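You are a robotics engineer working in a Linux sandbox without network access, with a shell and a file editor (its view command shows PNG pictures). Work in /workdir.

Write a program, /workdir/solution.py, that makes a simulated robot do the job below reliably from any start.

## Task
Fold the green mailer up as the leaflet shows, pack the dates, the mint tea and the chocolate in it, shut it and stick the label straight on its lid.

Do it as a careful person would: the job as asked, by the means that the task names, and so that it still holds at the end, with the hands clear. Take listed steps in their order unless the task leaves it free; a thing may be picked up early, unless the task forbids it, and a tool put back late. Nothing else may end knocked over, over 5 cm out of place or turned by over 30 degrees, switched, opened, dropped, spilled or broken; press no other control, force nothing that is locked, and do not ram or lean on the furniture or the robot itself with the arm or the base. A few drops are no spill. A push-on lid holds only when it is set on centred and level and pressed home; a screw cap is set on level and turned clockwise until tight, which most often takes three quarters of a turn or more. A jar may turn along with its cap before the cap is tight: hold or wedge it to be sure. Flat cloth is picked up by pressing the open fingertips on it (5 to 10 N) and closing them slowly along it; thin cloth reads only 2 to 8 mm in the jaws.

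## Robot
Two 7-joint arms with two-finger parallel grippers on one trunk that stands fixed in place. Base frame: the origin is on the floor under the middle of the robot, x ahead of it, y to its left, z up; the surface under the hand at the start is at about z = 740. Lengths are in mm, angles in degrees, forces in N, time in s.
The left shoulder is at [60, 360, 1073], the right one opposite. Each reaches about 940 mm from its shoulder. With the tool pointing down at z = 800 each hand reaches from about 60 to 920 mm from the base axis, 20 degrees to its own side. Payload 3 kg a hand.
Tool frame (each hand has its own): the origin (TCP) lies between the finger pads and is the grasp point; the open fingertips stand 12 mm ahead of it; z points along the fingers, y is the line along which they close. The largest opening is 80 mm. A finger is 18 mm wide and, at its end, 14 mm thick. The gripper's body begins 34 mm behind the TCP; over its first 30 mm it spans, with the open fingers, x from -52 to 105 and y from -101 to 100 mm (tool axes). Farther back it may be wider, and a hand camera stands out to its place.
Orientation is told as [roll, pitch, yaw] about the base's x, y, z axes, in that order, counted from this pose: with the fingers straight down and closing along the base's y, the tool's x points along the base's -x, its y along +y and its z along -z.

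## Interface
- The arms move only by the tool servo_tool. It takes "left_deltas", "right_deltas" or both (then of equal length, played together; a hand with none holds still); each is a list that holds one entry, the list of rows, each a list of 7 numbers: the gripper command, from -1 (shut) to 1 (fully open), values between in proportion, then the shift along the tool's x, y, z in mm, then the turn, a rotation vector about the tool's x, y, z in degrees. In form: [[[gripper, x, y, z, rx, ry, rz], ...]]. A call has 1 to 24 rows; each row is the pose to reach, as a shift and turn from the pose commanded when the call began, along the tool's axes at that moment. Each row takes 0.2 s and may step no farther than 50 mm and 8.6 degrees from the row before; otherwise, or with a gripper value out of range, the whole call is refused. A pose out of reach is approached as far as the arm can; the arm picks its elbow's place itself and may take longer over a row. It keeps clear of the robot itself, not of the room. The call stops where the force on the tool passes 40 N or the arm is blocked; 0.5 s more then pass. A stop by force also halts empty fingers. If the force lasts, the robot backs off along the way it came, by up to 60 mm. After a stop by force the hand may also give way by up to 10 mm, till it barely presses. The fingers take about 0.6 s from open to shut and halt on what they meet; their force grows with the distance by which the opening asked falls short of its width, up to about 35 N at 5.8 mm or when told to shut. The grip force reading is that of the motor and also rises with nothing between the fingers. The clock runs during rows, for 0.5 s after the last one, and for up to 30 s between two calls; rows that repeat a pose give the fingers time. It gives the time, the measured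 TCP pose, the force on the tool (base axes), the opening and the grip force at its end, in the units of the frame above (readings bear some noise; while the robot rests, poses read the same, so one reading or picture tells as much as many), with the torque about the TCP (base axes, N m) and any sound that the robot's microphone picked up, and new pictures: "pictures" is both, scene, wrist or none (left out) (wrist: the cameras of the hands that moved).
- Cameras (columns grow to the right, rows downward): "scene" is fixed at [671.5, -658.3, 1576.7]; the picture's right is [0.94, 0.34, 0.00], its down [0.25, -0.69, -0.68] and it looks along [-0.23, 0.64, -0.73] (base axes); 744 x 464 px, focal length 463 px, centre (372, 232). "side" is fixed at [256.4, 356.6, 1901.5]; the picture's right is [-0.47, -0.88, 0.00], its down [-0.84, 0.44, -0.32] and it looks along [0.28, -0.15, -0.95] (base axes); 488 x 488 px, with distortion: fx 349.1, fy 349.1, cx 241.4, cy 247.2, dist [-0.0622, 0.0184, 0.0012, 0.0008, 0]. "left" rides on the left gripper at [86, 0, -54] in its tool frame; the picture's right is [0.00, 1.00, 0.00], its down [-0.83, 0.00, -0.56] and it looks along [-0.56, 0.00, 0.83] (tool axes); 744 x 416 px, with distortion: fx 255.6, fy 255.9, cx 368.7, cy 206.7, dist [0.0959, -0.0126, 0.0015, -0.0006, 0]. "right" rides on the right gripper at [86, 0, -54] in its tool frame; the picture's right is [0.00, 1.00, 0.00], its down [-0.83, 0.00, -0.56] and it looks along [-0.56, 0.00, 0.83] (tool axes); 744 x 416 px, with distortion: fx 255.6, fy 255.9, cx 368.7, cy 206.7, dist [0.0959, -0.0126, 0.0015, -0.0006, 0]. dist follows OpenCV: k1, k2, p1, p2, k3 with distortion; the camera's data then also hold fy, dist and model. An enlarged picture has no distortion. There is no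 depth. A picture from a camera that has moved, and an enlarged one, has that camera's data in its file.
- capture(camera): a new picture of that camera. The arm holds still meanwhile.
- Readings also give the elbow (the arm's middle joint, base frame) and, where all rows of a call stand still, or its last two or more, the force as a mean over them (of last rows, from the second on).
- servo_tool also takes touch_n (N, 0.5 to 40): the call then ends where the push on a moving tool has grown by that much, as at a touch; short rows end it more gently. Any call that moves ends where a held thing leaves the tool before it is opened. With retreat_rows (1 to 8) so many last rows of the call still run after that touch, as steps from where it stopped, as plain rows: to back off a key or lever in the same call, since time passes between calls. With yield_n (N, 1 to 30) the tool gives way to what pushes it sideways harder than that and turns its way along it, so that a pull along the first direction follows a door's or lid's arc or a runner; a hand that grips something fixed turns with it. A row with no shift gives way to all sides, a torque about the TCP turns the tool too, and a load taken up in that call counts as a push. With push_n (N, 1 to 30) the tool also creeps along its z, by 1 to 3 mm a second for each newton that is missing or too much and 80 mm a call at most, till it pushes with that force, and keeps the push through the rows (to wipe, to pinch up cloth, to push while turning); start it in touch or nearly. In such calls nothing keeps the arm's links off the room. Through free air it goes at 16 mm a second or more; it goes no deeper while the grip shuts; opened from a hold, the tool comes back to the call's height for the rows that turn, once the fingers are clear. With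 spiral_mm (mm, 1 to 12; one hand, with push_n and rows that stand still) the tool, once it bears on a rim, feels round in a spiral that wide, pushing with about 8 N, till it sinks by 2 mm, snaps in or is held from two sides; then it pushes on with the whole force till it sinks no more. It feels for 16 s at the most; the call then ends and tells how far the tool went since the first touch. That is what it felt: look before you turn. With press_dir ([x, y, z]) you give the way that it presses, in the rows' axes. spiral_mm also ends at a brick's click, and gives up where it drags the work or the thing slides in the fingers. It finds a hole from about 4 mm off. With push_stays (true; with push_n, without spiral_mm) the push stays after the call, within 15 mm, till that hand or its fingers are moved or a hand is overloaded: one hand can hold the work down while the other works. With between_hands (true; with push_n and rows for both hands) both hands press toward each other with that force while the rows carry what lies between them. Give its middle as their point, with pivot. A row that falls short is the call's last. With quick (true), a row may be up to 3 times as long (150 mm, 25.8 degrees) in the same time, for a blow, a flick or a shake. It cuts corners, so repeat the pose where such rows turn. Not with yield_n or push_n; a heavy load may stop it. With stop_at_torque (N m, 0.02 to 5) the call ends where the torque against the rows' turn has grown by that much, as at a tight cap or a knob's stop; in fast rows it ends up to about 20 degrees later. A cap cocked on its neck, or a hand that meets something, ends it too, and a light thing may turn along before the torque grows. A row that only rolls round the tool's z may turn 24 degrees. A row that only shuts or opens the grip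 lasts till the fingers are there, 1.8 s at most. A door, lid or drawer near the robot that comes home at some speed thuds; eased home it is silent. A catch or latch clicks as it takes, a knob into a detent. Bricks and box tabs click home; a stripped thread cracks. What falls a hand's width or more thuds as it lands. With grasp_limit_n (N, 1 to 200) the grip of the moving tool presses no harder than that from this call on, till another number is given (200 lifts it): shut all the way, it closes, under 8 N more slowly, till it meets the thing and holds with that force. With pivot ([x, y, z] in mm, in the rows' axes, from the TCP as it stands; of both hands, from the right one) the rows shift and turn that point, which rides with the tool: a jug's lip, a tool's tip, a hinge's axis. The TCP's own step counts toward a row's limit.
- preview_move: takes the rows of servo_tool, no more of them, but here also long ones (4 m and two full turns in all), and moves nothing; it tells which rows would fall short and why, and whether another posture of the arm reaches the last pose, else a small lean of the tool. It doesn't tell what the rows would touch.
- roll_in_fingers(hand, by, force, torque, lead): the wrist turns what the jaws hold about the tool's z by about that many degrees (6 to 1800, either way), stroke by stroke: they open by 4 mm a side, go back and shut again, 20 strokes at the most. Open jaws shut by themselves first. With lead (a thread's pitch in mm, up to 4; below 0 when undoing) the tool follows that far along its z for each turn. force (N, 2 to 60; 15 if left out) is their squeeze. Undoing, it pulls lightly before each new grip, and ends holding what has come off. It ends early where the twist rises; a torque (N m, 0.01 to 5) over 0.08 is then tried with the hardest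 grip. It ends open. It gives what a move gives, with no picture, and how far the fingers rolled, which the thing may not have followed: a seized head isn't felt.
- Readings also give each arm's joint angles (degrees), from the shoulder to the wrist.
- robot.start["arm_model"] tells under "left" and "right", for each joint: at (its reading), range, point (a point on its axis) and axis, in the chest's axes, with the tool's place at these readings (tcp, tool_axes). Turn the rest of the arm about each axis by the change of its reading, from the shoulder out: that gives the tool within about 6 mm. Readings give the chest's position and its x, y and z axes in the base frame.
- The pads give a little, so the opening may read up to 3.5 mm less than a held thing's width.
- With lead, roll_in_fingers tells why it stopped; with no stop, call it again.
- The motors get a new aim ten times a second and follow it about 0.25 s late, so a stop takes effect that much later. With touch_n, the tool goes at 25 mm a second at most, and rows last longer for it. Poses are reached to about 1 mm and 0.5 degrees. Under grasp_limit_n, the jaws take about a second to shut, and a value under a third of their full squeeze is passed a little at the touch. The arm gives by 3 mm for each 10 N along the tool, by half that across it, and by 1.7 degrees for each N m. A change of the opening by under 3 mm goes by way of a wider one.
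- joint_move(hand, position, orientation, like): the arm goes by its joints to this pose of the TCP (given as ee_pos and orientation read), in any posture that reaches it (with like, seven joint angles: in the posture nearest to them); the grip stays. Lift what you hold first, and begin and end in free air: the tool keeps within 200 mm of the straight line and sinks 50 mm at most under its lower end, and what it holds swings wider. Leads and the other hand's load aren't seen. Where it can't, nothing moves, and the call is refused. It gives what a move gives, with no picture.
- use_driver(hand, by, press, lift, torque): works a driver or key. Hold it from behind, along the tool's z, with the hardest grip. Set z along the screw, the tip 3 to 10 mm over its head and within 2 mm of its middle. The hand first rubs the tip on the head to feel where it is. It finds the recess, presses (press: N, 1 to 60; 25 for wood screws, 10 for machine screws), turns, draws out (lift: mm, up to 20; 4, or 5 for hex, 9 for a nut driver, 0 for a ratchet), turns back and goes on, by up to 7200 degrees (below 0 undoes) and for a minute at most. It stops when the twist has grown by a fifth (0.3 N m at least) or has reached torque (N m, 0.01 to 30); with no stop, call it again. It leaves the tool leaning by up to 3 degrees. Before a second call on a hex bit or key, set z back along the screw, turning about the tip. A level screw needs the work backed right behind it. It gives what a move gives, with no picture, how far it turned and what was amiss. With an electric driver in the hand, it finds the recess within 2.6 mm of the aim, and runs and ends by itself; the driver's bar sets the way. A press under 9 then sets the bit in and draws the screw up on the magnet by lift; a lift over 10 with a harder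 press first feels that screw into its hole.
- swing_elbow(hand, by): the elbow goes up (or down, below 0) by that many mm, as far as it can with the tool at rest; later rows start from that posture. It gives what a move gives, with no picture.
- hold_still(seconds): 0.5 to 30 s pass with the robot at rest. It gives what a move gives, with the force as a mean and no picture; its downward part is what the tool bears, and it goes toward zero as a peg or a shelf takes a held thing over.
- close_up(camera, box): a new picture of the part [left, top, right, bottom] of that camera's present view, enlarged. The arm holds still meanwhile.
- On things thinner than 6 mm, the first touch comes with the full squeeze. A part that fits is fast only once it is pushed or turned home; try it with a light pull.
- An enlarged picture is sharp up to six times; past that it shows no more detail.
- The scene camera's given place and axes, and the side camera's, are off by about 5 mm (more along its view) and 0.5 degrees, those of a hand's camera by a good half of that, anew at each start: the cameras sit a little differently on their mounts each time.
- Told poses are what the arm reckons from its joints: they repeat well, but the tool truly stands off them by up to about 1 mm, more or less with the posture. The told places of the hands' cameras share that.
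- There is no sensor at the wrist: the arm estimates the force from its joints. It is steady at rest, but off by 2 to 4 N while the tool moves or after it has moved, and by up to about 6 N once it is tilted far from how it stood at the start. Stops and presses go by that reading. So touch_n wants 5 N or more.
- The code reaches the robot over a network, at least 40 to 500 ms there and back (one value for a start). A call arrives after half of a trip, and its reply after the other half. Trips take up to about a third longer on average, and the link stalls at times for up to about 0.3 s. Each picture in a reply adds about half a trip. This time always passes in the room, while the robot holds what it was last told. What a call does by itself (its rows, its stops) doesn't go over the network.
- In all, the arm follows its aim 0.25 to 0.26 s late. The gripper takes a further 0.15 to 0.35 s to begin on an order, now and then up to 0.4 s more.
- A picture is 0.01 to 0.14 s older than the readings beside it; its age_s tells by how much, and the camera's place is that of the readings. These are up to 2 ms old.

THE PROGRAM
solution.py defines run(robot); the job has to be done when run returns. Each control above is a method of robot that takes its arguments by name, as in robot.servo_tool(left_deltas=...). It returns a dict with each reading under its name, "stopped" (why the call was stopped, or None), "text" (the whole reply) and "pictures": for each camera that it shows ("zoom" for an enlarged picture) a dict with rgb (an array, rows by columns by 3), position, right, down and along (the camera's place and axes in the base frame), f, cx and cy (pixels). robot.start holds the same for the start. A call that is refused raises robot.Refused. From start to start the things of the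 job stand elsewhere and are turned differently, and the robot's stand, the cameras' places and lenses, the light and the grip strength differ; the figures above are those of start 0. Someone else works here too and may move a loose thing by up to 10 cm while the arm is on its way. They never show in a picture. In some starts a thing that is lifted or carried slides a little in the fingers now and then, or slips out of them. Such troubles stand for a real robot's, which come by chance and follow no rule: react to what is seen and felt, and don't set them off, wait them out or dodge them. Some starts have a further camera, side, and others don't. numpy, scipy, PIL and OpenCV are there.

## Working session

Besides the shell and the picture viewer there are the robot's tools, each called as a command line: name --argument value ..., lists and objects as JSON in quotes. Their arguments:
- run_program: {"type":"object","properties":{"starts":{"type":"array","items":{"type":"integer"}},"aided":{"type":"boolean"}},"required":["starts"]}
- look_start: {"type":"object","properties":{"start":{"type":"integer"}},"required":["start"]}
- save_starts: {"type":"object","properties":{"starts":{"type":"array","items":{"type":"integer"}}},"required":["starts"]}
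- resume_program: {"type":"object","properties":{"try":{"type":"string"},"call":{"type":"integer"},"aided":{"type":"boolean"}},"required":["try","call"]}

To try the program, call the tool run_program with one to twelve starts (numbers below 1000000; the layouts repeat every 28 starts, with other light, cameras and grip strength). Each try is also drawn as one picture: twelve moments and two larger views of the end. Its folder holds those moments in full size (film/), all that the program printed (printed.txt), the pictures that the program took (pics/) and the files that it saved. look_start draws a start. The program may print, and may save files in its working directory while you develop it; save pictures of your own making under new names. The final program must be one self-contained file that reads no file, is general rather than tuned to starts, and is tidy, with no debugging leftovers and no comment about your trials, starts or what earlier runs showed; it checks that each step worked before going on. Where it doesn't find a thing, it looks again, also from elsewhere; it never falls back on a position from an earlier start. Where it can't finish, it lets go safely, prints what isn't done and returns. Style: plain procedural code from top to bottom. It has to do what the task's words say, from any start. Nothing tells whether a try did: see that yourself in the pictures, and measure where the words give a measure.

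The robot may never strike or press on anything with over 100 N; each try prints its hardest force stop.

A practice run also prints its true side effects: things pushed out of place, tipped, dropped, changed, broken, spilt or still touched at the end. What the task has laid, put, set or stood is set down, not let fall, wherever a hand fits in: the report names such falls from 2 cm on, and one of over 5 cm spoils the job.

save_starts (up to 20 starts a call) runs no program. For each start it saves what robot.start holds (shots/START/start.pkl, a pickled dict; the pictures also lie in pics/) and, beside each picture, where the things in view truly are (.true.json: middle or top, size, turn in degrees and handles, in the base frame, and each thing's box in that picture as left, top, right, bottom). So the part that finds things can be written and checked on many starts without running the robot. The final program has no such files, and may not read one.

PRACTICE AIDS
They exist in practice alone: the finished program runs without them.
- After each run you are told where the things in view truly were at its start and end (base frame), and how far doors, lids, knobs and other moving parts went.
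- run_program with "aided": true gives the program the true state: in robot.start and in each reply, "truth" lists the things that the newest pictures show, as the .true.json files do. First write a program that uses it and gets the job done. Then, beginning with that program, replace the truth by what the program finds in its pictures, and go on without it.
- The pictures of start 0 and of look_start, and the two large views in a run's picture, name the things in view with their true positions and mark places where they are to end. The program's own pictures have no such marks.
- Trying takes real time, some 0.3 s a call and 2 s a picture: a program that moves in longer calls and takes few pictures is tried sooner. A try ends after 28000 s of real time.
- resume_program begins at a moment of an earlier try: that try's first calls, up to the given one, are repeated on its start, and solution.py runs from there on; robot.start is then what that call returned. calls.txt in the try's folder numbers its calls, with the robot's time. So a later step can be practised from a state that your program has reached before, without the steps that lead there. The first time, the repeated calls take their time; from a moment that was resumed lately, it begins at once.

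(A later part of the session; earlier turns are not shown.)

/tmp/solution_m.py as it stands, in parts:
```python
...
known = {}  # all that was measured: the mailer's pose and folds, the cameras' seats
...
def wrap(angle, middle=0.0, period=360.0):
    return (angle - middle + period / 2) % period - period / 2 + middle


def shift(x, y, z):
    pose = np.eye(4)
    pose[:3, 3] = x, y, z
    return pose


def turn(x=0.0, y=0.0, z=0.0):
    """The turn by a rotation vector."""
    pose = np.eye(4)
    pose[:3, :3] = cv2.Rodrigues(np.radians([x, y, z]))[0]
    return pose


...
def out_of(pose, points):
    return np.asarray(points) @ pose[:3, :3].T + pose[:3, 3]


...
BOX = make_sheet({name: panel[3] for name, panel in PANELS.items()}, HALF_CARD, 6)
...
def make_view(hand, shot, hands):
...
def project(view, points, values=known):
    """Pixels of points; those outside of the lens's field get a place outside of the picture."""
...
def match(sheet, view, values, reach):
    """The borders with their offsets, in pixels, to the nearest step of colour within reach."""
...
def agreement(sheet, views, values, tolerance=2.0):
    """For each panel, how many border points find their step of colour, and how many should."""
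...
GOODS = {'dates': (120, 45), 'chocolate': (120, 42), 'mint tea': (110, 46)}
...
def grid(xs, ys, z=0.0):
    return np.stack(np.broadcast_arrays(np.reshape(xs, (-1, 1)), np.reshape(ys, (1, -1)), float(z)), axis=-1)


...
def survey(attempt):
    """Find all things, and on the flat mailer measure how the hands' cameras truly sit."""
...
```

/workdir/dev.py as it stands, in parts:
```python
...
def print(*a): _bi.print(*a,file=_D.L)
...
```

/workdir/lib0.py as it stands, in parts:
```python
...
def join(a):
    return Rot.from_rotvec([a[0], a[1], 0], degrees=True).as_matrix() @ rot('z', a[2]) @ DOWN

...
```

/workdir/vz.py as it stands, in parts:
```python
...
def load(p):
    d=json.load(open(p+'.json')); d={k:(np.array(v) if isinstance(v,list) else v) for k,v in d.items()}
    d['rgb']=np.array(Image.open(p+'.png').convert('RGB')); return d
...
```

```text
start 6: the program ran to its end; ended at 86 s after 54 calls; force stops 0; side effects: none; picture: runs/060_start6/film.png
truly, at the start (base frame, mm): green mailer middle [390.0, 9.0, 741.0], turned -77.0 degrees; dates middle [599.0, 433.0, 757.0], turned -7.0 degrees; green mailer inside top [394.0, 10.0, 743.0], turned -77.0 degrees; mint tea middle [589.0, 349.0, 757.0], turned -7.0 degrees; chocolate middle [579.0, 265.0, 757.0], turned -7.0 degrees; label middle [490.0, -306.0, 815.0], turned -82.0 degrees; beige work board middle [589.0, 349.0, 744.0], turned -7.0 degrees; green mailer left lid wing middle [533.0, 164.0, 741.0], turned to 0.0 degrees (shut 90.0, open 0.0); green mailer left inner wall middle [342.0, 222.0, 741.0], turned to 0.0 degrees (shut 90.0, open 0.0); green mailer left back ear middle [447.0, 148.0, 741.0], turned to 0.0 degrees (shut 90.0, open 0.0); green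 mailer left wall top middle [350.0, 184.0, 741.0], turned to 0.0 degrees (shut 90.0, open 0.0); green mailer right outer wall middle [422.0, -127.0, 741.0], turned to -0.0 degrees (shut 90.0, open 0.0); green mailer left outer wall middle [359.0, 146.0, 741.0], turned to -0.0 degrees (shut 90.0, open 0.0); green mailer back wall middle [476.0, 29.0, 741.0], turned to -0.0 degrees (shut 90.0, open 0.0); green mailer right back ear middle [502.0, -91.0, 741.0], turned to 0.0 degrees (shut 90.0, open 0.0); green mailer front wall middle [305.0, -10.0, 741.0], turned to -0.0 degrees (shut 90.0, open 0.0)
truly, at the end (base frame, mm): green mailer middle [390.0, 9.0, 741.0], turned -77.0 degrees; dates middle [599.0, 433.0, 757.0], turned -7.0 degrees; green mailer inside top [394.0, 10.0, 743.0], turned -77.0 degrees; mint tea middle [589.0, 349.0, 757.0], turned -7.0 degrees; chocolate middle [579.0, 265.0, 757.0], turned -7.0 degrees; label middle [490.0, -306.0, 815.0], turned -82.0 degrees; green mailer right inner wall middle [439.0, -204.0, 741.0], turned to 0.0 degrees (shut 90.0, open 0.0); green mailer right wall top middle [430.0, -166.0, 741.0], turned to 0.0 degrees (shut 90.0, open 0.0); green mailer right outer wall middle [422.0, -127.0, 741.0], turned to -0.0 degrees (shut 90.0, open 0.0); green mailer left back ear middle [447.0, 148.0, 741.0], turned to 0.0 degrees (shut 90.0, open 0.0); green mailer left wall top middle [350.0, 184.0, 741.0], turned to 0.0 degrees (shut 90.0, open 0.0); green mailer left inner wall middle [342.0, 222.0, 741.0], turned to 0.0 degrees (shut 90.0, open 0.0); green mailer left lid wing middle [533.0, 164.0, 741.0], turned to 0.0 degrees (shut 90.0, open 0.0); green mailer right front ear middle [333.0, -130.0, 741.0], turned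 to -0.0 degrees (shut 90.0, open 0.0); green mailer left outer wall middle [359.0, 146.0, 741.0], turned to -0.0 degrees (shut 90.0, open 0.0); label feeder middle [538.0, -300.0, 777.0], turned -82.0 degrees
truly, parts that move: green mailer left lid wing turns from 90 (shut) to 0 (open) degrees: 0 at the start, 0 to 0 on the way, 0 at the end; green mailer left inner wall turns from 90 (shut) to 0 (open) degrees: 0 at the start, 0 to 0 on the way, 0 at the end; green mailer left back ear turns from 90 (shut) to 0 (open) degrees: 0 at the start, 0 to 0 on the way, 0 at the end; green mailer left wall top turns from 90 (shut) to 0 (open) degrees: 0 at the start, 0 to 0 on the way, 0 at the end; green mailer right outer wall turns from 90 (shut) to 0 (open) degrees: -0 at the start, -0 to -0 on the way, -0 at the end; green mailer left outer wall turns from 90 (shut) to 0 (open) degrees: -0 at the start, -0 to -0 on the way, -0 at the end; green mailer back wall turns from 90 (shut) to 0 (open) degrees: -0 at the start, -0 to -0 on the way, -0 at the end; green mailer right back ear turns from 90 (shut) to 0 (open) degrees: 0 at the start, 0 to 0 on the way, 0 at the end

start 7: the program ran to its end; ended at 93 s after 54 calls; force stops 0; side effects: none; picture: runs/060_start7/film.png
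truly, at the start (base frame, mm): green mailer middle [523.0, -4.0, 741.0], turned -116.0 degrees; dates middle [614.0, 397.0, 757.0], turned -113.0 degrees; green mailer inside top [527.0, -6.0, 743.0], turned -116.0 degrees; mint tea middle [535.0, 429.0, 757.0], turned -113.0 degrees; chocolate middle [457.0, 462.0, 757.0], turned -113.0 degrees; label middle [538.0, -263.0, 815.0], turned -115.0 degrees; beige work board middle [535.0, 429.0, 744.0], turned -113.0 degrees; green mailer right outer wall middle [461.0, -130.0, 741.0], turned to -0.0 degrees (shut 90.0, open 0.0); green mailer right front ear middle [391.0, -76.0, 741.0], turned to -0.0 degrees (shut 90.0, open 0.0); green mailer front wall middle [445.0, 35.0, 741.0], turned to 0.0 degrees (shut 90.0, open 0.0); green mailer right back ear middle [547.0, -152.0, 741.0], turned to 0.0 degrees (shut 90.0, open 0.0); green mailer right wall top middle [444.0, -165.0, 741.0], turned to 0.0 degrees (shut 90.0, open 0.0); green mailer back wall middle [602.0, -43.0, 741.0], turned to -0.0 degrees (shut 90.0, open 0.0); green mailer right inner wall middle [427.0, -200.0, 741.0], turned to 0.0 degrees (shut 90.0, open 0.0); green mailer left front ear middle [500.0, 144.0, 741.0], turned to -0.0 degrees (shut 90.0, open 0.0); green mailer right lid wing middle [626.0, -187.0, 741.0], turned to 0.0 degrees (shut 90.0, open 0.0)
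truly, at the end (base frame, mm): green mailer middle [523.0, -4.0, 741.0], turned -116.0 degrees; dates middle [614.0, 397.0, 757.0], turned -113.0 degrees; green mailer inside top [527.0, -6.0, 743.0], turned -116.0 degrees; mint tea middle [535.0, 429.0, 757.0], turned -113.0 degrees; label middle [538.0, -263.0, 815.0], turned -115.0 degrees; green mailer right inner wall middle [427.0, -200.0, 741.0], turned to 0.0 degrees (shut 90.0, open 0.0); green mailer right wall top middle [444.0, -165.0, 741.0], turned to 0.0 degrees (shut 90.0, open 0.0); green mailer left inner wall middle [620.0, 192.0, 741.0], turned to 0.0 degrees (shut 90.0, open 0.0); green mailer left wall top middle [603.0, 157.0, 741.0], turned to 0.0 degrees (shut 90.0, open 0.0); green mailer right outer wall middle [461.0, -130.0, 741.0], turned to -0.0 degrees (shut 90.0, open 0.0); green mailer left outer wall middle [585.0, 122.0, 741.0], turned to -0.0 degrees (shut 90.0, open 0.0); green mailer left front ear middle [500.0, 144.0, 741.0], turned to -0.0 degrees (shut 90.0, open 0.0); green mailer right back ear middle [547.0, -152.0, 741.0], turned to 0.0 degrees (shut 90.0, open 0.0); green mailer right front ear middle [391.0, -76.0, 741.0], turned to -0.0 degrees (shut 90.0, open 0.0); label feeder middle [581.0, -283.0, 777.0], turned -115.0 degrees; green mailer left back ear middle [655.0, 68.0, 741.0], turned to 0.0 degrees (shut 90.0, open 0.0)
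truly, parts that move: green mailer right outer wall turns from 90 (shut) to 0 (open) degrees: -0 at the start, -0 to -0 on the way, -0 at the end; green mailer right front ear turns from 90 (shut) to 0 (open) degrees: -0 at the start, -0 to -0 on the way, -0 at the end; green mailer front wall turns from 90 (shut) to 0 (open) degrees: 0 at the start, 0 to 0 on the way, 0 at the end; green mailer right back ear turns from 90 (shut) to 0 (open) degrees: 0 at the start, 0 to 0 on the way, 0 at the end; green mailer right wall top turns from 90 (shut) to 0 (open) degrees: 0 at the start, 0 to 0 on the way, 0 at the end; green mailer back wall turns from 90 (shut) to 0 (open) degrees: -0 at the start, -0 to -0 on the way, -0 at the end; green mailer right inner wall turns from 90 (shut) to 0 (open) degrees: 0 at the start, 0 to 0 on the way, 0 at the end; green mailer left front ear turns from 90 (shut) to 0 (open) degrees: -0 at the start, -0 to -0 on the way, -0 at the end

start 8: the program ran to its end; ended at 18 s after 12 calls; force stops 0; side effects: none; picture: runs/060_start8/film.png
truly, at the start (base frame, mm): green mailer middle [606.0, 13.0, 741.0], turned 64.0 degrees; dates middle [530.0, 392.0, 757.0], turned 173.0 degrees; green mailer inside top [603.0, 15.0, 743.0], turned 64.0 degrees; mint tea middle [541.0, 476.0, 757.0], turned 173.0 degrees; chocolate middle [551.0, 560.0, 757.0], turned 173.0 degrees; label middle [431.0, -315.0, 815.0], turned -81.0 degrees; beige work board middle [541.0, 476.0, 744.0], turned 173.0 degrees; green mailer back wall middle [527.0, 52.0, 741.0], turned to -0.0 degrees (shut 90.0, open 0.0); green mailer left outer wall middle [545.0, -113.0, 741.0], turned to -0.0 degrees (shut 90.0, open 0.0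); green mailer front wall middle [685.0, -26.0, 741.0], turned to 0.0 degrees (shut 90.0, open 0.0); green mailer left back ear middle [474.0, -59.0, 741.0], turned to 0.0 degrees (shut 90.0, open 0.0); green mailer left front ear middle [630.0, -136.0, 741.0], turned to -0.0 degrees (shut 90.0, open 0.0); green mailer left wall top middle [527.0, -149.0, 741.0], turned to 0.0 degrees (shut 90.0, open 0.0); green mailer lid middle [450.0, 90.0, 741.0], turned to -0.0 degrees (shut 90.0, open 0.0); green mailer right back ear middle [583.0, 161.0, 741.0], turned to 0.0 degrees (shut 90.0, open 0.0); green mailer right outer wall middle [668.0, 138.0, 741.0], turned to -0.0 degrees (shut 90.0, open 0.0)
truly, at the end (base frame, mm): green mailer middle [606.0, 13.0, 741.0], turned 64.0 degrees; dates middle [530.0, 392.0, 757.0], turned 173.0 degrees; green mailer inside top [603.0, 15.0, 743.0], turned 64.0 degrees; mint tea middle [541.0, 476.0, 757.0], turned 173.0 degrees; chocolate middle [551.0, 560.0, 757.0], turned 173.0 degrees; label middle [431.0, -315.0, 815.0], turned -81.0 degrees; green mailer left wall top middle [527.0, -149.0, 741.0], turned to 0.0 degrees (shut 90.0, open 0.0); green mailer right lid wing middle [503.0, 196.0, 741.0], turned to 0.0 degrees (shut 90.0, open 0.0); green mailer left inner wall middle [510.0, -184.0, 741.0], turned to 0.0 degrees (shut 90.0, open 0.0); green mailer left outer wall middle [545.0, -113.0, 741.0], turned to -0.0 degrees (shut 90.0, open 0.0); green mailer right back ear middle [583.0, 161.0, 741.0], turned to 0.0 degrees (shut 90.0, open 0.0); green mailer left back ear middle [474.0, -59.0, 741.0], turned to 0.0 degrees (shut 90.0, open 0.0); green mailer lid middle [450.0, 90.0, 741.0], turned to -0.0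 degrees (shut 90.0, open 0.0); green mailer back wall middle [527.0, 52.0, 741.0], turned to -0.0 degrees (shut 90.0, open 0.0); green mailer left front ear middle [630.0, -136.0, 741.0], turned to -0.0 degrees (shut 90.0, open 0.0); label feeder middle [478.0, -308.0, 777.0], turned -81.0 degrees
truly, parts that move: green mailer back wall turns from 90 (shut) to 0 (open) degrees: -0 at the start, -0 to -0 on the way, -0 at the end; green mailer left outer wall turns from 90 (shut) to 0 (open) degrees: -0 at the start, -0 to -0 on the way, -0 at the end; green mailer front wall turns from 90 (shut) to 0 (open) degrees: 0 at the start, 0 to 0 on the way, 0 at the end; green mailer left back ear turns from 90 (shut) to 0 (open) degrees: 0 at the start, 0 to 0 on the way, 0 at the end; green mailer left front ear turns from 90 (shut) to 0 (open) degrees: -0 at the start, -0 to -0 on the way, -0 at the end; green mailer left wall top turns from 90 (shut) to 0 (open) degrees: 0 at the start, 0 to 0 on the way, 0 at the end; green mailer lid turns from 90 (shut) to 0 (open) degrees: -0 at the start, -0 to -0 on the way, -0 at the end; green mailer right back ear turns from 90 (shut) to 0 (open) degrees: 0 at the start, 0 to 0 on the way, 0 at the end

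start 9: the program ran to its end; ended at 105 s after 54 calls; force stops 0; side effects: none; picture: runs/060_start9/film.png
truly, at the start (base frame, mm): green mailer middle [439.0, -92.0, 741.0], turned -70.0 degrees; dates middle [527.0, 272.0, 757.0], turned 162.0 degrees; green mailer inside top [443.0, -91.0, 743.0], turned -70.0 degrees; mint tea middle [554.0, 352.0, 757.0], turned 162.0 degrees; chocolate middle [581.0, 433.0, 757.0], turned 162.0 degrees; label middle [450.0, -420.0, 815.0], turned -84.0 degrees; green mailer right lid wing middle [643.0, -146.0, 741.0], turned to 0.0 degrees (shut 90.0, open 0.0); green mailer right back ear middle [562.0, -179.0, 741.0], turned to 0.0 degrees (shut 90.0, open 0.0); beige work board middle [554.0, 352.0, 744.0], turned 162.0 degrees; green mailer lid middle [604.0, -33.0, 741.0], turned to -0.0 degrees (shut 90.0, open 0.0); leaflet middle [796.0, 314.0, 873.0], turned -91.0 degrees; green mailer back wall middle [522.0, -62.0, 741.0], turned to -0.0 degrees (shut 90.0, open 0.0); green mailer right outer wall middle [487.0, -224.0, 741.0], turned to -0.0 degrees (shut 90.0, open 0.0); green mailer right wall top middle [500.0, -262.0, 741.0], turned to 0.0 degrees (shut 90.0, open 0.0); green mailer right inner wall middle [513.0, -298.0, 741.0], turned to 0.0 degrees (shut 90.0, open 0.0); green mailer tuck flap middle [682.0, -6.0, 741.0], turned to -0.0 degrees (shut 90.0, open 0.0)
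truly, at the end (base frame, mm): green mailer middle [439.0, -92.0, 741.0], turned -70.0 degrees; dates middle [527.0, 272.0, 757.0], turned 162.0 degrees; green mailer inside top [443.0, -91.0, 743.0], turned -70.0 degrees; mint tea middle [554.0, 352.0, 757.0], turned 162.0 degrees; chocolate middle [581.0, 433.0, 757.0], turned 162.0 degrees; label middle [450.0, -420.0, 815.0], turned -84.0 degrees; green mailer left inner wall middle [366.0, 114.0, 741.0], turned to 0.0 degrees (shut 90.0, open 0.0); green mailer right inner wall middle [513.0, -298.0, 741.0], turned to 0.0 degrees (shut 90.0, open 0.0); green mailer left wall top middle [379.0, 77.0, 741.0], turned to 0.0 degrees (shut 90.0, open 0.0); green mailer right wall top middle [500.0, -262.0, 741.0], turned to 0.0 degrees (shut 90.0, open 0.0); label feeder middle [498.0, -414.0, 777.0], turned -84.0 degrees; green mailer left outer wall middle [392.0, 40.0, 741.0], turned to -0.0 degrees (shut 90.0, open 0.0); green mailer right outer wall middle [487.0, -224.0, 741.0], turned to -0.0 degrees (shut 90.0, open 0.0); green mailer left front ear middle [317.0, -6.0, 741.0], turned to -0.0 degrees (shut 90.0, open 0.0); green mailer right front ear middle [399.0, -237.0, 741.0], turned to -0.0 degrees (shut 90.0, open 0.0); green mailer left back ear middle [480.0, 53.0, 741.0], turned to 0.0 degrees (shut 90.0, open 0.0)
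truly, parts that move: green mailer right lid wing turns from 90 (shut) to 0 (open) degrees: 0 at the start, 0 to 0 on the way, 0 at the end; green mailer right back ear turns from 90 (shut) to 0 (open) degrees: 0 at the start, 0 to 0 on the way, 0 at the end; green mailer lid turns from 90 (shut) to 0 (open) degrees: -0 at the start, -0 to -0 on the way, -0 at the end; green mailer back wall turns from 90 (shut) to 0 (open) degrees: -0 at the start, -0 to -0 on the way, -0 at the end; green mailer right outer wall turns from 90 (shut) to 0 (open) degrees: -0 at the start, -0 to -0 on the way, -0 at the end; green mailer right wall top turns from 90 (shut) to 0 (open) degrees: 0 at the start, 0 to 0 on the way, 0 at the end; green mailer right inner wall turns from 90 (shut) to 0 (open) degrees: 0 at the start, 0 to 0 on the way, 0 at the end; green mailer tuck flap turns from 90 (shut) to 0 (open) degrees: -0 at the start, -0 to -0 on the way, -0 at the end

start 21: the program ran to its end; ended at 104 s after 54 calls; force stops 0; side effects: none; picture: runs/060_start21/film.png
truly, at the start (base frame, mm): green mailer middle [571.0, 132.0, 741.0], turned 127.0 degrees; dates middle [627.0, 370.0, 757.0], turned -166.0 degrees; green mailer inside top [568.0, 129.0, 743.0], turned 127.0 degrees; mint tea middle [607.0, 453.0, 757.0], turned -166.0 degrees; chocolate middle [587.0, 535.0, 757.0], turned -166.0 degrees; label middle [519.0, -329.0, 815.0], turned -100.0 degrees; green mailer left lid wing middle [503.0, -67.0, 741.0], turned to 0.0 degrees (shut 90.0, open 0.0); beige work board middle [607.0, 453.0, 744.0], turned -166.0 degrees; green mailer lid middle [431.0, 27.0, 741.0], turned to -0.0 degrees (shut 90.0, open 0.0); green mailer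 left back ear middle [575.0, -19.0, 741.0], turned to 0.0 degrees (shut 90.0, open 0.0); green mailer right inner wall middle [441.0, 307.0, 741.0], turned to 0.0 degrees (shut 90.0, open 0.0); green mailer tuck flap middle [365.0, -22.0, 741.0], turned to -0.0 degrees (shut 90.0, open 0.0); green mailer back wall middle [501.0, 79.0, 741.0], turned to -0.0 degrees (shut 90.0, open 0.0); green mailer right wall top middle [464.0, 276.0, 741.0], turned to 0.0 degrees (shut 90.0, open 0.0); green mailer left outer wall middle [655.0, 19.0, 741.0], turned to -0.0 degrees (shut 90.0, open 0.0); green mailer right front ear middle [567.0, 282.0, 741.0], turned to -0.0 degrees (shut 90.0, open 0.0)
truly, at the end (base frame, mm): green mailer middle [571.0, 132.0, 741.0], turned 127.0 degrees; dates middle [627.0, 370.0, 757.0], turned -166.0 degrees; green mailer inside top [568.0, 129.0, 743.0], turned 127.0 degrees; mint tea middle [607.0, 453.0, 757.0], turned -166.0 degrees; chocolate middle [587.0, 535.0, 757.0], turned -166.0 degrees; label middle [519.0, -329.0, 815.0], turned -100.0 degrees; green mailer right inner wall middle [441.0, 307.0, 741.0], turned to 0.0 degrees (shut 90.0, open 0.0); green mailer right wall top middle [464.0, 276.0, 741.0], turned to 0.0 degrees (shut 90.0, open 0.0); green mailer left back ear middle [575.0, -19.0, 741.0], turned to 0.0 degrees (shut 90.0, open 0.0); green mailer right outer wall middle [488.0, 244.0, 741.0], turned to -0.0 degrees (shut 90.0, open 0.0); green mailer left wall top middle [679.0, -13.0, 741.0], turned to 0.0 degrees (shut 90.0, open 0.0); green mailer left inner wall middle [702.0, -44.0, 741.0], turned to 0.0 degrees (shut 90.0, open 0.0); green mailer right front ear middle [567.0, 282.0, 741.0], turned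 to -0.0 degrees (shut 90.0, open 0.0); green mailer left outer wall middle [655.0, 19.0, 741.0], turned to -0.0 degrees (shut 90.0, open 0.0); green mailer left lid wing middle [503.0, -67.0, 741.0], turned to 0.0 degrees (shut 90.0, open 0.0); green mailer right back ear middle [429.0, 178.0, 741.0], turned to 0.0 degrees (shut 90.0, open 0.0)
truly, parts that move: green mailer left lid wing turns from 90 (shut) to 0 (open) degrees: 0 at the start, 0 to 0 on the way, 0 at the end; green mailer lid turns from 90 (shut) to 0 (open) degrees: -0 at the start, -0 to -0 on the way, -0 at the end; green mailer left back ear turns from 90 (shut) to 0 (open) degrees: 0 at the start, 0 to 0 on the way, 0 at the end; green mailer right inner wall turns from 90 (shut) to 0 (open) degrees: 0 at the start, 0 to 0 on the way, 0 at the end; green mailer tuck flap turns from 90 (shut) to 0 (open) degrees: -0 at the start, -0 to -0 on the way, -0 at the end; green mailer back wall turns from 90 (shut) to 0 (open) degrees: -0 at the start, -0 to -0 on the way, -0 at the end; green mailer right wall top turns from 90 (shut) to 0 (open) degrees: 0 at the start, 0 to 0 on the way, 0 at the end; green mailer left outer wall turns from 90 (shut) to 0 (open) degrees: -0 at the start, -0 to -0 on the way, -0 at the end

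start 24: the program ran to its end; ended at 86 s after 54 calls; force stops 0; side effects: none; picture: runs/060_start24/film.png
truly, at the start (base frame, mm): green mailer middle [406.0, -34.0, 741.0], turned -116.0 degrees; dates middle [592.0, 343.0, 757.0], turned -110.0 degrees; green mailer inside top [410.0, -35.0, 743.0], turned -116.0 degrees; mint tea middle [512.0, 373.0, 757.0], turned -110.0 degrees; chocolate middle [432.0, 402.0, 757.0], turned -110.0 degrees; label middle [453.0, -409.0, 815.0], turned -117.0 degrees; beige work board middle [512.0, 373.0, 744.0], turned -110.0 degrees; green mailer lid middle [563.0, -111.0, 741.0], turned to -0.0 degrees (shut 90.0, open 0.0); green mailer back wall middle [486.0, -73.0, 741.0], turned to -0.0 degrees (shut 90.0, open 0.0); green mailer right lid wing middle [510.0, -217.0, 741.0], turned to 0.0 degrees (shut 90.0, open 0.0); green mailer tuck flap middle [637.0, -147.0, 741.0], turned to -0.0 degrees (shut 90.0, open 0.0); green mailer right back ear middle [430.0, -182.0, 741.0], turned to 0.0 degrees (shut 90.0, open 0.0); green mailer left inner wall middle [503.0, 163.0, 741.0], turned to 0.0 degrees (shut 90.0, open 0.0); green mailer left lid wing middle [615.0, -4.0, 741.0], turned to 0.0 degrees (shut 90.0, open 0.0); green mailer left wall top middle [486.0, 128.0, 741.0], turned to 0.0 degrees (shut 90.0, open 0.0); green mailer left back ear middle [538.0, 38.0, 741.0], turned to 0.0 degrees (shut 90.0, open 0.0)
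truly, at the end (base frame, mm): green mailer middle [406.0, -34.0, 741.0], turned -116.0 degrees; dates middle [592.0, 343.0, 757.0], turned -110.0 degrees; green mailer inside top [410.0, -35.0, 743.0], turned -116.0 degrees; mint tea middle [512.0, 373.0, 757.0], turned -110.0 degrees; chocolate middle [432.0, 402.0, 757.0], turned -110.0 degrees; label middle [453.0, -409.0, 815.0], turned -117.0 degrees; green mailer left inner wall middle [503.0, 163.0, 741.0], turned to 0.0 degrees (shut 90.0, open 0.0); green mailer left wall top middle [486.0, 128.0, 741.0], turned to 0.0 degrees (shut 90.0, open 0.0); green mailer right wall top middle [327.0, -195.0, 741.0], turned to 0.0 degrees (shut 90.0, open 0.0); green mailer right inner wall middle [310.0, -230.0, 741.0], turned to 0.0 degrees (shut 90.0, open 0.0); green mailer right outer wall middle [345.0, -159.0, 741.0], turned to -0.0 degrees (shut 90.0, open 0.0); green mailer left outer wall middle [468.0, 92.0, 741.0], turned to -0.0 degrees (shut 90.0, open 0.0); green mailer right back ear middle [430.0, -182.0, 741.0], turned to 0.0 degrees (shut 90.0, open 0.0); green mailer left front ear middle [383.0, 115.0, 741.0], turned to -0.0 degrees (shut 90.0, open 0.0); green mailer left back ear middle [538.0, 38.0, 741.0], turned to 0.0 degrees (shut 90.0, open 0.0); green mailer right front ear middle [275.0, -105.0, 741.0], turned to -0.0 degrees (shut 90.0, open 0.0)
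truly, parts that move: green mailer lid turns from 90 (shut) to 0 (open) degrees: -0 at the start, -0 to -0 on the way, -0 at the end; green mailer back wall turns from 90 (shut) to 0 (open) degrees: -0 at the start, -0 to -0 on the way, -0 at the end; green mailer right lid wing turns from 90 (shut) to 0 (open) degrees: 0 at the start, 0 to 0 on the way, 0 at the end; green mailer tuck flap turns from 90 (shut) to 0 (open) degrees: -0 at the start, -0 to -0 on the way, -0 at the end; green mailer right back ear turns from 90 (shut) to 0 (open) degrees: 0 at the start, 0 to 0 on the way, 0 at the end; green mailer left inner wall turns from 90 (shut) to 0 (open) degrees: 0 at the start, 0 to 0 on the way, 0 at the end; green mailer left lid wing turns from 90 (shut) to 0 (open) degrees: 0 at the start, 0 to 0 on the way, 0 at the end; green mailer left wall top turns from 90 (shut) to 0 (open) degrees: 0 at the start, 0 to 0 on the way, 0 at the end
```

```bash
cd /workdir; for i in 0 1 4 8 21; do echo "== $i"; cat runs/060_start$i/log.txt | cut -c1-200; done; grep -h Setback runs/060*/log.txt | sort | uniq -c
cat > ld.py <<'E'
import pickle,glob,time,sys,json
for f in sorted(glob.glob('/workdir/src/*.py')): exec(compile(open(f).read(),f,'exec'))
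from PIL import Image
def records(run):
    f=open(glob.glob(f'/workdir/runs/{run}')[0]+'/views.pkl','rb'); o=[]
    while True:
        try: o.append(pickle.load(f))
        except Exception: return o
def mkview(d):
    v=make_view(d['hand'],{**d['shot'],'rgb':cv2.imdecode(d['shot']['rgb'],1)},d['hands']); v.truth=d['truth']; v.known=d['known']; v.n=d['n']; return v
def views(run,ids=None): return [mkview(d) for k,i,d in records(run) if k=='view' and (ids is None or i in ids)]
def draw(view,values=None,sheet=BOX,k=1,colour=None):
    im=view.shot['rgb'] if colour is None else np.uint8(np.dstack([view.colours[colour]*255]*3))
    im=cv2.resize(im,None,fx=k,fy=k,interpolation=cv2.INTER_CUBIC)
    if values:
        f=match(sheet,view,values,2)
        for p,s in zip(f.pixels,f.strength): cv2.circle(im,tuple(((p+.5)*k*16).astype(int)-8),20,(255,255,0) if s else (255,0,0),-1,cv2.LINE_AA,4)
    return im
def tile(ims,cols=2,scale=1,out='/workdir/pics/a.png'):
    ims=list(ims); ims+=[ims[0]*0]*(-len(ims)%cols)
    im=np.vstack([np.hstack(ims[i:i+cols]) for i in range(0,len(ims),cols)])
    Image.fromarray(cv2.resize(im,None,fx=scale,fy=scale,interpolation=cv2.INTER_AREA)).save(out)
E
cat > t_sur.py <<'E'
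from ld import *
import ld
for i in [0,1,2,3,4,5,6,7,8,9,21,24]:
    V=views(f'060_start{i}',range(8)); it=iter([V[0:2],V[2:4],V[4:6],V[6:8]]); ld.look_down=lambda *a:next(it)
    T={}; [T.update(v.truth) for v in V]; t=time.time()
    try: survey(0); e=''
    except Setback as x: e=x
    m=T['green mailer']
    print(i,np.round([known['x']-m['centre'][0],known['y']-m['centre'][1],known['z']-740,wrap(known['yaw']-m['yaw']-90)],1),[f'{int(a.sum())}/{int(b.sum())}' for a,b in [agreement(BOX,[v],known) for v in V]],e,round(time.time()-t,1))
    if i==5: tile([draw(v,known) for v in V],2,.8)
E
python3 t_sur.py
```

```text
== 0
#0 [0] t=0 finding the things
  dates v7 err [-7.8, 5.2, -1.1, -0.0]
  chocolate v7 NONE [567.0, 465.0, 757.0]
  mint tea v7 err [-3.6, 3.7, -1.1, -1.3]
Setback in finding the things: the chocolate was not found
  dates v15 err [-4.0, -0.4, -0.9, -0.0]
  chocolate v15 NONE [567.0, 465.0, 757.0]
Setback in finding the things: the chocolate was not found
  dates v23 err [-4.5, -0.3, -0.8, -0.0]
  chocolate v23 NONE [567.0, 465.0, 757.0]
  mint tea v23 err [-2.8, 1.0, -0.8, -0.0]
Setback in finding the things: the chocolate was not found
Not done: finding the things
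END t= 99.3
== 1
#0 [0] t=0 finding the things
  dates v7 NONE [588.0, 315.0, 757.0]
  chocolate v7 NONE [541.0, 478.0, 757.0]
  mint tea v7 err [-4.4, -2.9, -0.7, -0.1]
Setback in finding the things: the dates was not found
  dates v15 NONE [588.0, 315.0, 757.0]
  chocolate v15 NONE [541.0, 478.0, 757.0]
  mint tea v15 err [-6.3, -2.5, -0.7, -0.1]
Setback in finding the things: the dates was not found
  dates v23 err [-6.6, -2.9, -0.6, 0.7]
  chocolate v23 NONE [541.0, 478.0, 757.0]
  mint tea v23 err [-6.5, -1.8, -0.6, 2.4]
Setback in finding the things: the chocolate was not found
Not done: finding the things
END t= 86.4
== 4
#0 [0] t=0 finding the things
  dates v7 err [-2.4, 3.8, -0.4, 0.1]
  chocolate v7 NONE [702.0, 367.0, 757.0]
  mint tea v7 err [-1.5, 3.2, -0.4, -0.7]
Setback in finding the things: the chocolate was not found
  dates v15 err [-2.7, 4.1, -0.5, -0.7]
  chocolate v15 err [3.9, 10.2, -0.5, 0.7]
The mailer is folded, packed, shut and labelled.
END t= 44.8
== 8
#0 [0] t=0 finding the things
  dates v7 err [-4.5, -0.4, -0.8, -0.1]
  chocolate v7 err [-7.2, 5.3, -0.8, 1.8]
  mint tea v7 err [-5.9, 2.5, -0.8, -0.6]
The mailer is folded, packed, shut and labelled.
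END t= 17.4
== 21
#0 [0] t=0 finding the things
  dates v7 NONE [627.0, 370.0, 757.0]
  chocolate v7 err [-5.8, 0.4, -0.8, 2.4]
  mint tea v7 err [-3.7, -3.7, -0.8, 0.0]
Setback in finding the things: the dates was not found
  dates v15 NONE [627.0, 370.0, 757.0]
  chocolate v15 err [-6.0, -0.7, -0.8, 0.0]
  mint tea v15 err [-5.3, -3.6, -0.8, 0.0]
Setback in finding the things: the dates was not found
  dates v23 NONE [627.0, 370.0, 757.0]
  chocolate v23 err [-6.7, -0.2, -0.7, 0.9]
  mint tea v23 err [-5.3, -3.6, -0.7, 0.0]
Setback in finding the things: the dates was not found
Not done: finding the things
END t= 104.0
     17 Setback in finding the things: the chocolate was not found
     12 Setback in finding the things: the dates was not found
      2 Setback in finding the things: the flat mailer was not found
0 [-0.2  0.4 -1.1  0.2] ['232/232', '223/230', '239/243', '242/245', '238/242', '247/251', '218/224', '220/227'] the chocolate was not found 5.3
1 [-0.4 -0.1 -0.7  0.4] ['252/257', '231/235', '188/188', '180/180', '247/259', '242/247', '203/211', '208/208'] the dates was not found 4.8
2 [ 0.5 -0.7 -0.7 -0. ] ['245/248', '142/146', '269/272', '238/241', '207/219', '251/256', '224/227', '217/222'] the dates was not found 4.4
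3 [ 0.6 -0.1 -0.6  0.3] ['218/222', '182/186', '261/264', '250/252', '251/255', '240/243', '261/264', '253/257'] the chocolate was not found 4.3
4 [ 0.9  1.6 -0.4 -0.3] ['169/173', '242/246', '259/262', '276/279', '249/256', '254/264', '261/266', '262/271'] the chocolate was not found 4.6
5 [-1.3  0.6 -0.6 -0.1] ['222/225', '199/202', '183/183', '175/175', '248/253', '237/243', '230/233', '233/233'] the chocolate was not found 4.7
6 [ 0.1  0.8 -0.4 -0.1] ['229/235', '245/248', '157/157', '156/156', '235/257', '227/232', '194/199', '197/200'] the dates was not found 4.8
7 [ 1.1 -0.3 -0.4 -0.2] ['180/184', '230/245', '219/222', '234/237', '247/252', '264/278', '227/233', '229/243'] the chocolate was not found 5.6
8 [ 0.   1.2 -0.8 -0.1] ['250/253', '225/227', '228/231', '225/228', '267/275', '218/234', '212/216', '201/219']  4.8
9 [ 0.   0.1 -0.5 -0.4] ['187/190', '247/251', '155/155', '188/188', '269/275', '239/242', '211/213', '210/213'] the dates was not found 4.3
21 [ 0.  -1.6 -0.8 -0.4] ['250/253', '174/177', '214/217', '172/175', '225/229', '278/282', '171/178', '168/172'] the dates was not found 4.6
24 [ 0.6  0.  -0.2 -0.3] ['224/228', '257/263', '173/173', '171/171', '231/239', '233/257', '199/200', '197/198'] the dates was not found 4.7
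```

View /workdir/pics/a.png

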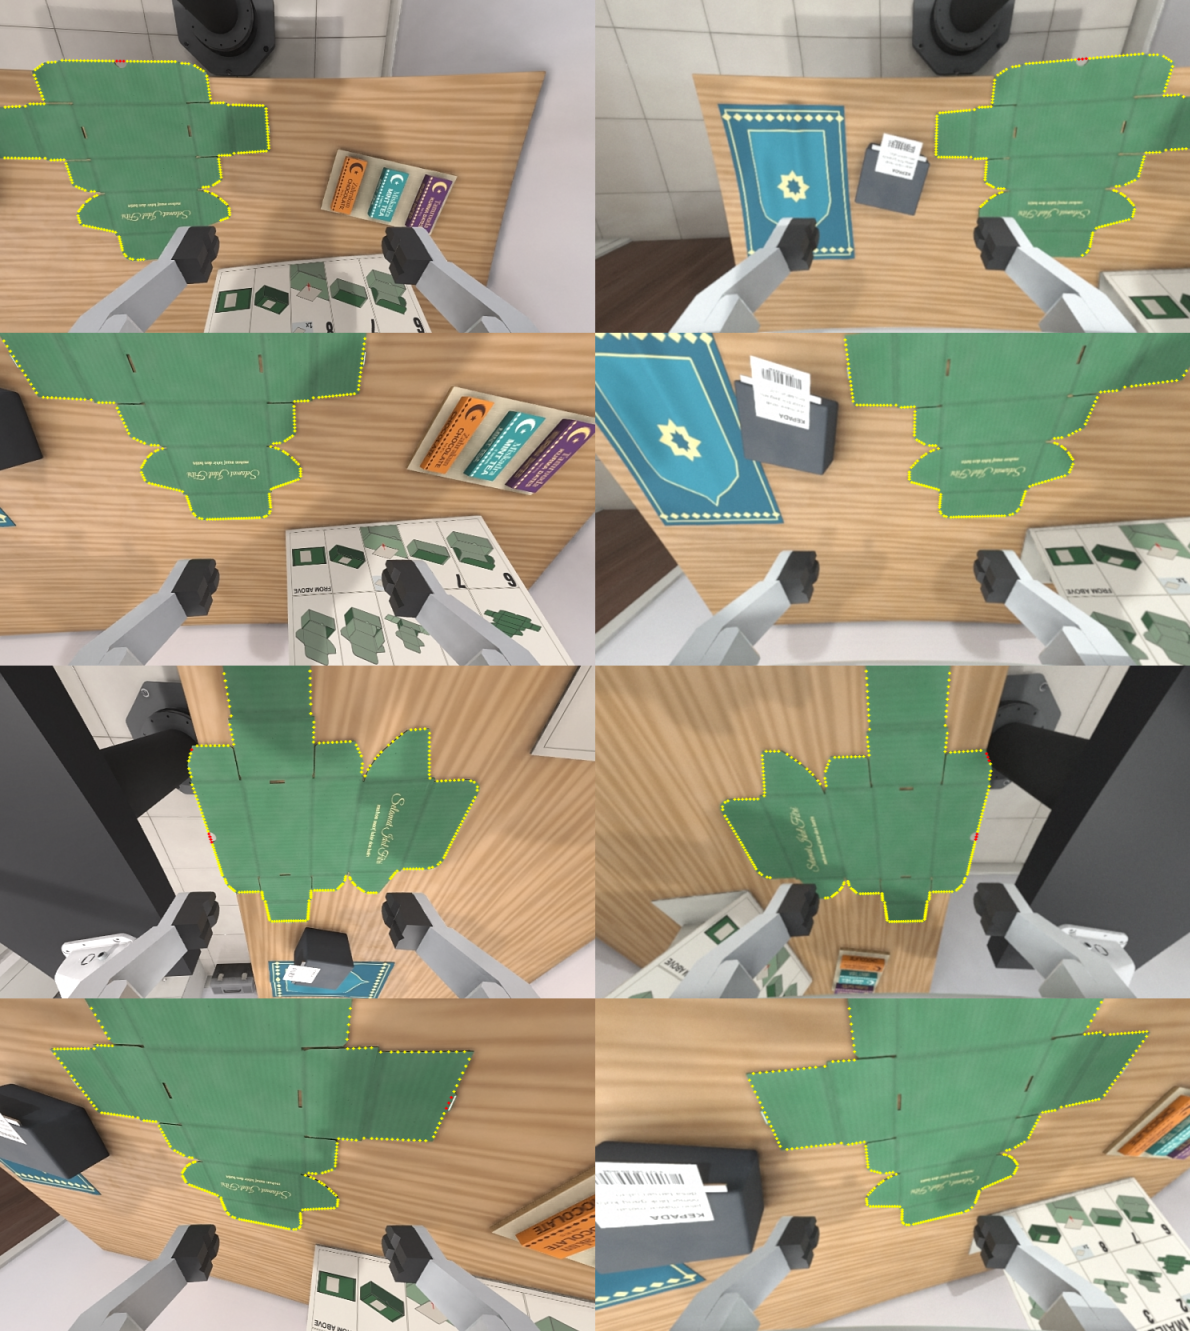

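```bash
cd /workdir && cat > t_g.py <<'E'
from ld import *
import ld
rows=[];C={n:[] for n in [*GOODS,'board']}; K={}
for i in [0,1,2,3,4,5,6,7,8,9,21,24]:
    V=views(f'060_start{i}',range(8)); it=iter([V[0:2],V[2:4],V[4:6],V[6:8]]); ld.look_down=lambda *a:next(it)
    try: survey(0)
    except Setback as x: pass
    K[i]=dict(known)
    T={}; [T.update(v.truth) for v in V]; t=T['mint tea']
    F=shift(*t['centre'][:2],765)@turn(z=t['yaw']); P=out_of(F,grid(np.arange(-80,80,1.),np.arange(-135,135,1.)))
    rows.append(cv2.remap(V[0].shot['rgb'],np.float32(project(V[0],P)),None,cv2.INTER_CUBIC))
    s=''
    for n,y in [*[(n,0) for n in GOODS],('mint tea',42)]:
        t=T[n]; P=out_of(shift(*t['centre'][:2],765 if y==0 else 749)@turn(z=t['yaw']),grid(np.arange(-50,50,2.),np.arange(-12,12,2.)/(6 if y else 1)+y))
        c=np.float32(cv2.remap(V[0].shot['rgb'],np.float32(project(V[0],P)),None,cv2.INTER_CUBIC)).reshape(-1,3)+6
        s+=f' {n[:3]} r'+'/'.join('%.2f'%x for x in np.percentile(np.log(c[:,0]/c[:,1]),[25,50,75]))+' b'+'/'.join('%.2f'%x for x in np.percentile(np.log(c[:,2]/c[:,1]),[25,50,75])) if not y else ' bd %.2f %.2f'%(np.median(np.log(c[:,0]/c[:,1])),np.median(np.log(c[:,2]/c[:,1])))
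    print(i,s.replace('0.','.'))
pickle.dump(K,open('K060.pkl','wb')); tile(rows,4)
E
python3 t_g.py; grep -l "flat mailer" runs/060*/log.txt
```

```text
0  dat r.21/.29/.33 b-.04/.14/.31 cho r.48/.49/.51 b-.72/-.67/-.61 min r-.57/-.38/-.24 b-.03/-.02/-.01 bd .08 -.15
1  dat r.21/.27/.32 b-.03/.11/.29 cho r.49/.50/.52 b-.73/-.67/-.62 min r-.57/-.36/-.24 b-.04/-.03/-.01 bd .08 -.17
2  dat r.18/.23/.27 b.02/.13/.31 cho r.42/.44/.45 b-.69/-.64/-.58 min r-.64/-.42/-.29 b-.03/-.01/.00 bd .02 -.15
3  dat r.19/.25/.31 b-.03/.14/.35 cho r.42/.43/.45 b-.64/-.60/-.55 min r-.62/-.41/-.28 b-.03/-.02/-.01 bd .05 -.16
4  dat r.20/.28/.34 b-.04/.13/.34 cho r.45/.48/.51 b-.79/-.72/-.64 min r-.69/-.46/-.29 b-.06/-.05/-.03 bd .05 -.18
5  dat r.25/.38/.42 b.02/.27/.45 cho r.46/.49/.52 b-.76/-.68/-.57 min r-.75/-.54/-.31 b-.02/-.01/.00 bd .08 -.15
6  dat r.25/.30/.36 b-.02/.11/.28 cho r.47/.48/.49 b-.62/-.57/-.53 min r-.51/-.35/-.23 b-.05/-.04/-.02 bd .10 -.17
7  dat r.20/.28/.33 b-.03/.15/.33 cho r.44/.47/.49 b-.75/-.67/-.56 min r-.69/-.50/-.27 b-.06/-.04/-.02 bd .05 -.19
8  dat r.19/.26/.32 b-.03/.12/.31 cho r.46/.47/.51 b-.81/-.74/-.68 min r-.63/-.40/-.26 b-.03/-.02/.00 bd .05 -.16
9  dat r.13/.17/.20 b.00/.13/.27 cho r.43/.44/.45 b-.72/-.67/-.62 min r-.61/-.43/-.29 b-.02/.00/.01 bd .01 -.14
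21  dat r.21/.28/.34 b-.05/.08/.28 cho r.47/.48/.51 b-.83/-.78/-.73 min r-.64/-.42/-.28 b-.07/-.06/-.04 bd .06 -.20
24  dat r.16/.20/.24 b.03/.15/.33 cho r.44/.45/.46 b-.62/-.57/-.53 min r-.58/-.39/-.26 b.02/.04/.06 bd .02 -.10
runs/060_start6/log.txt
```

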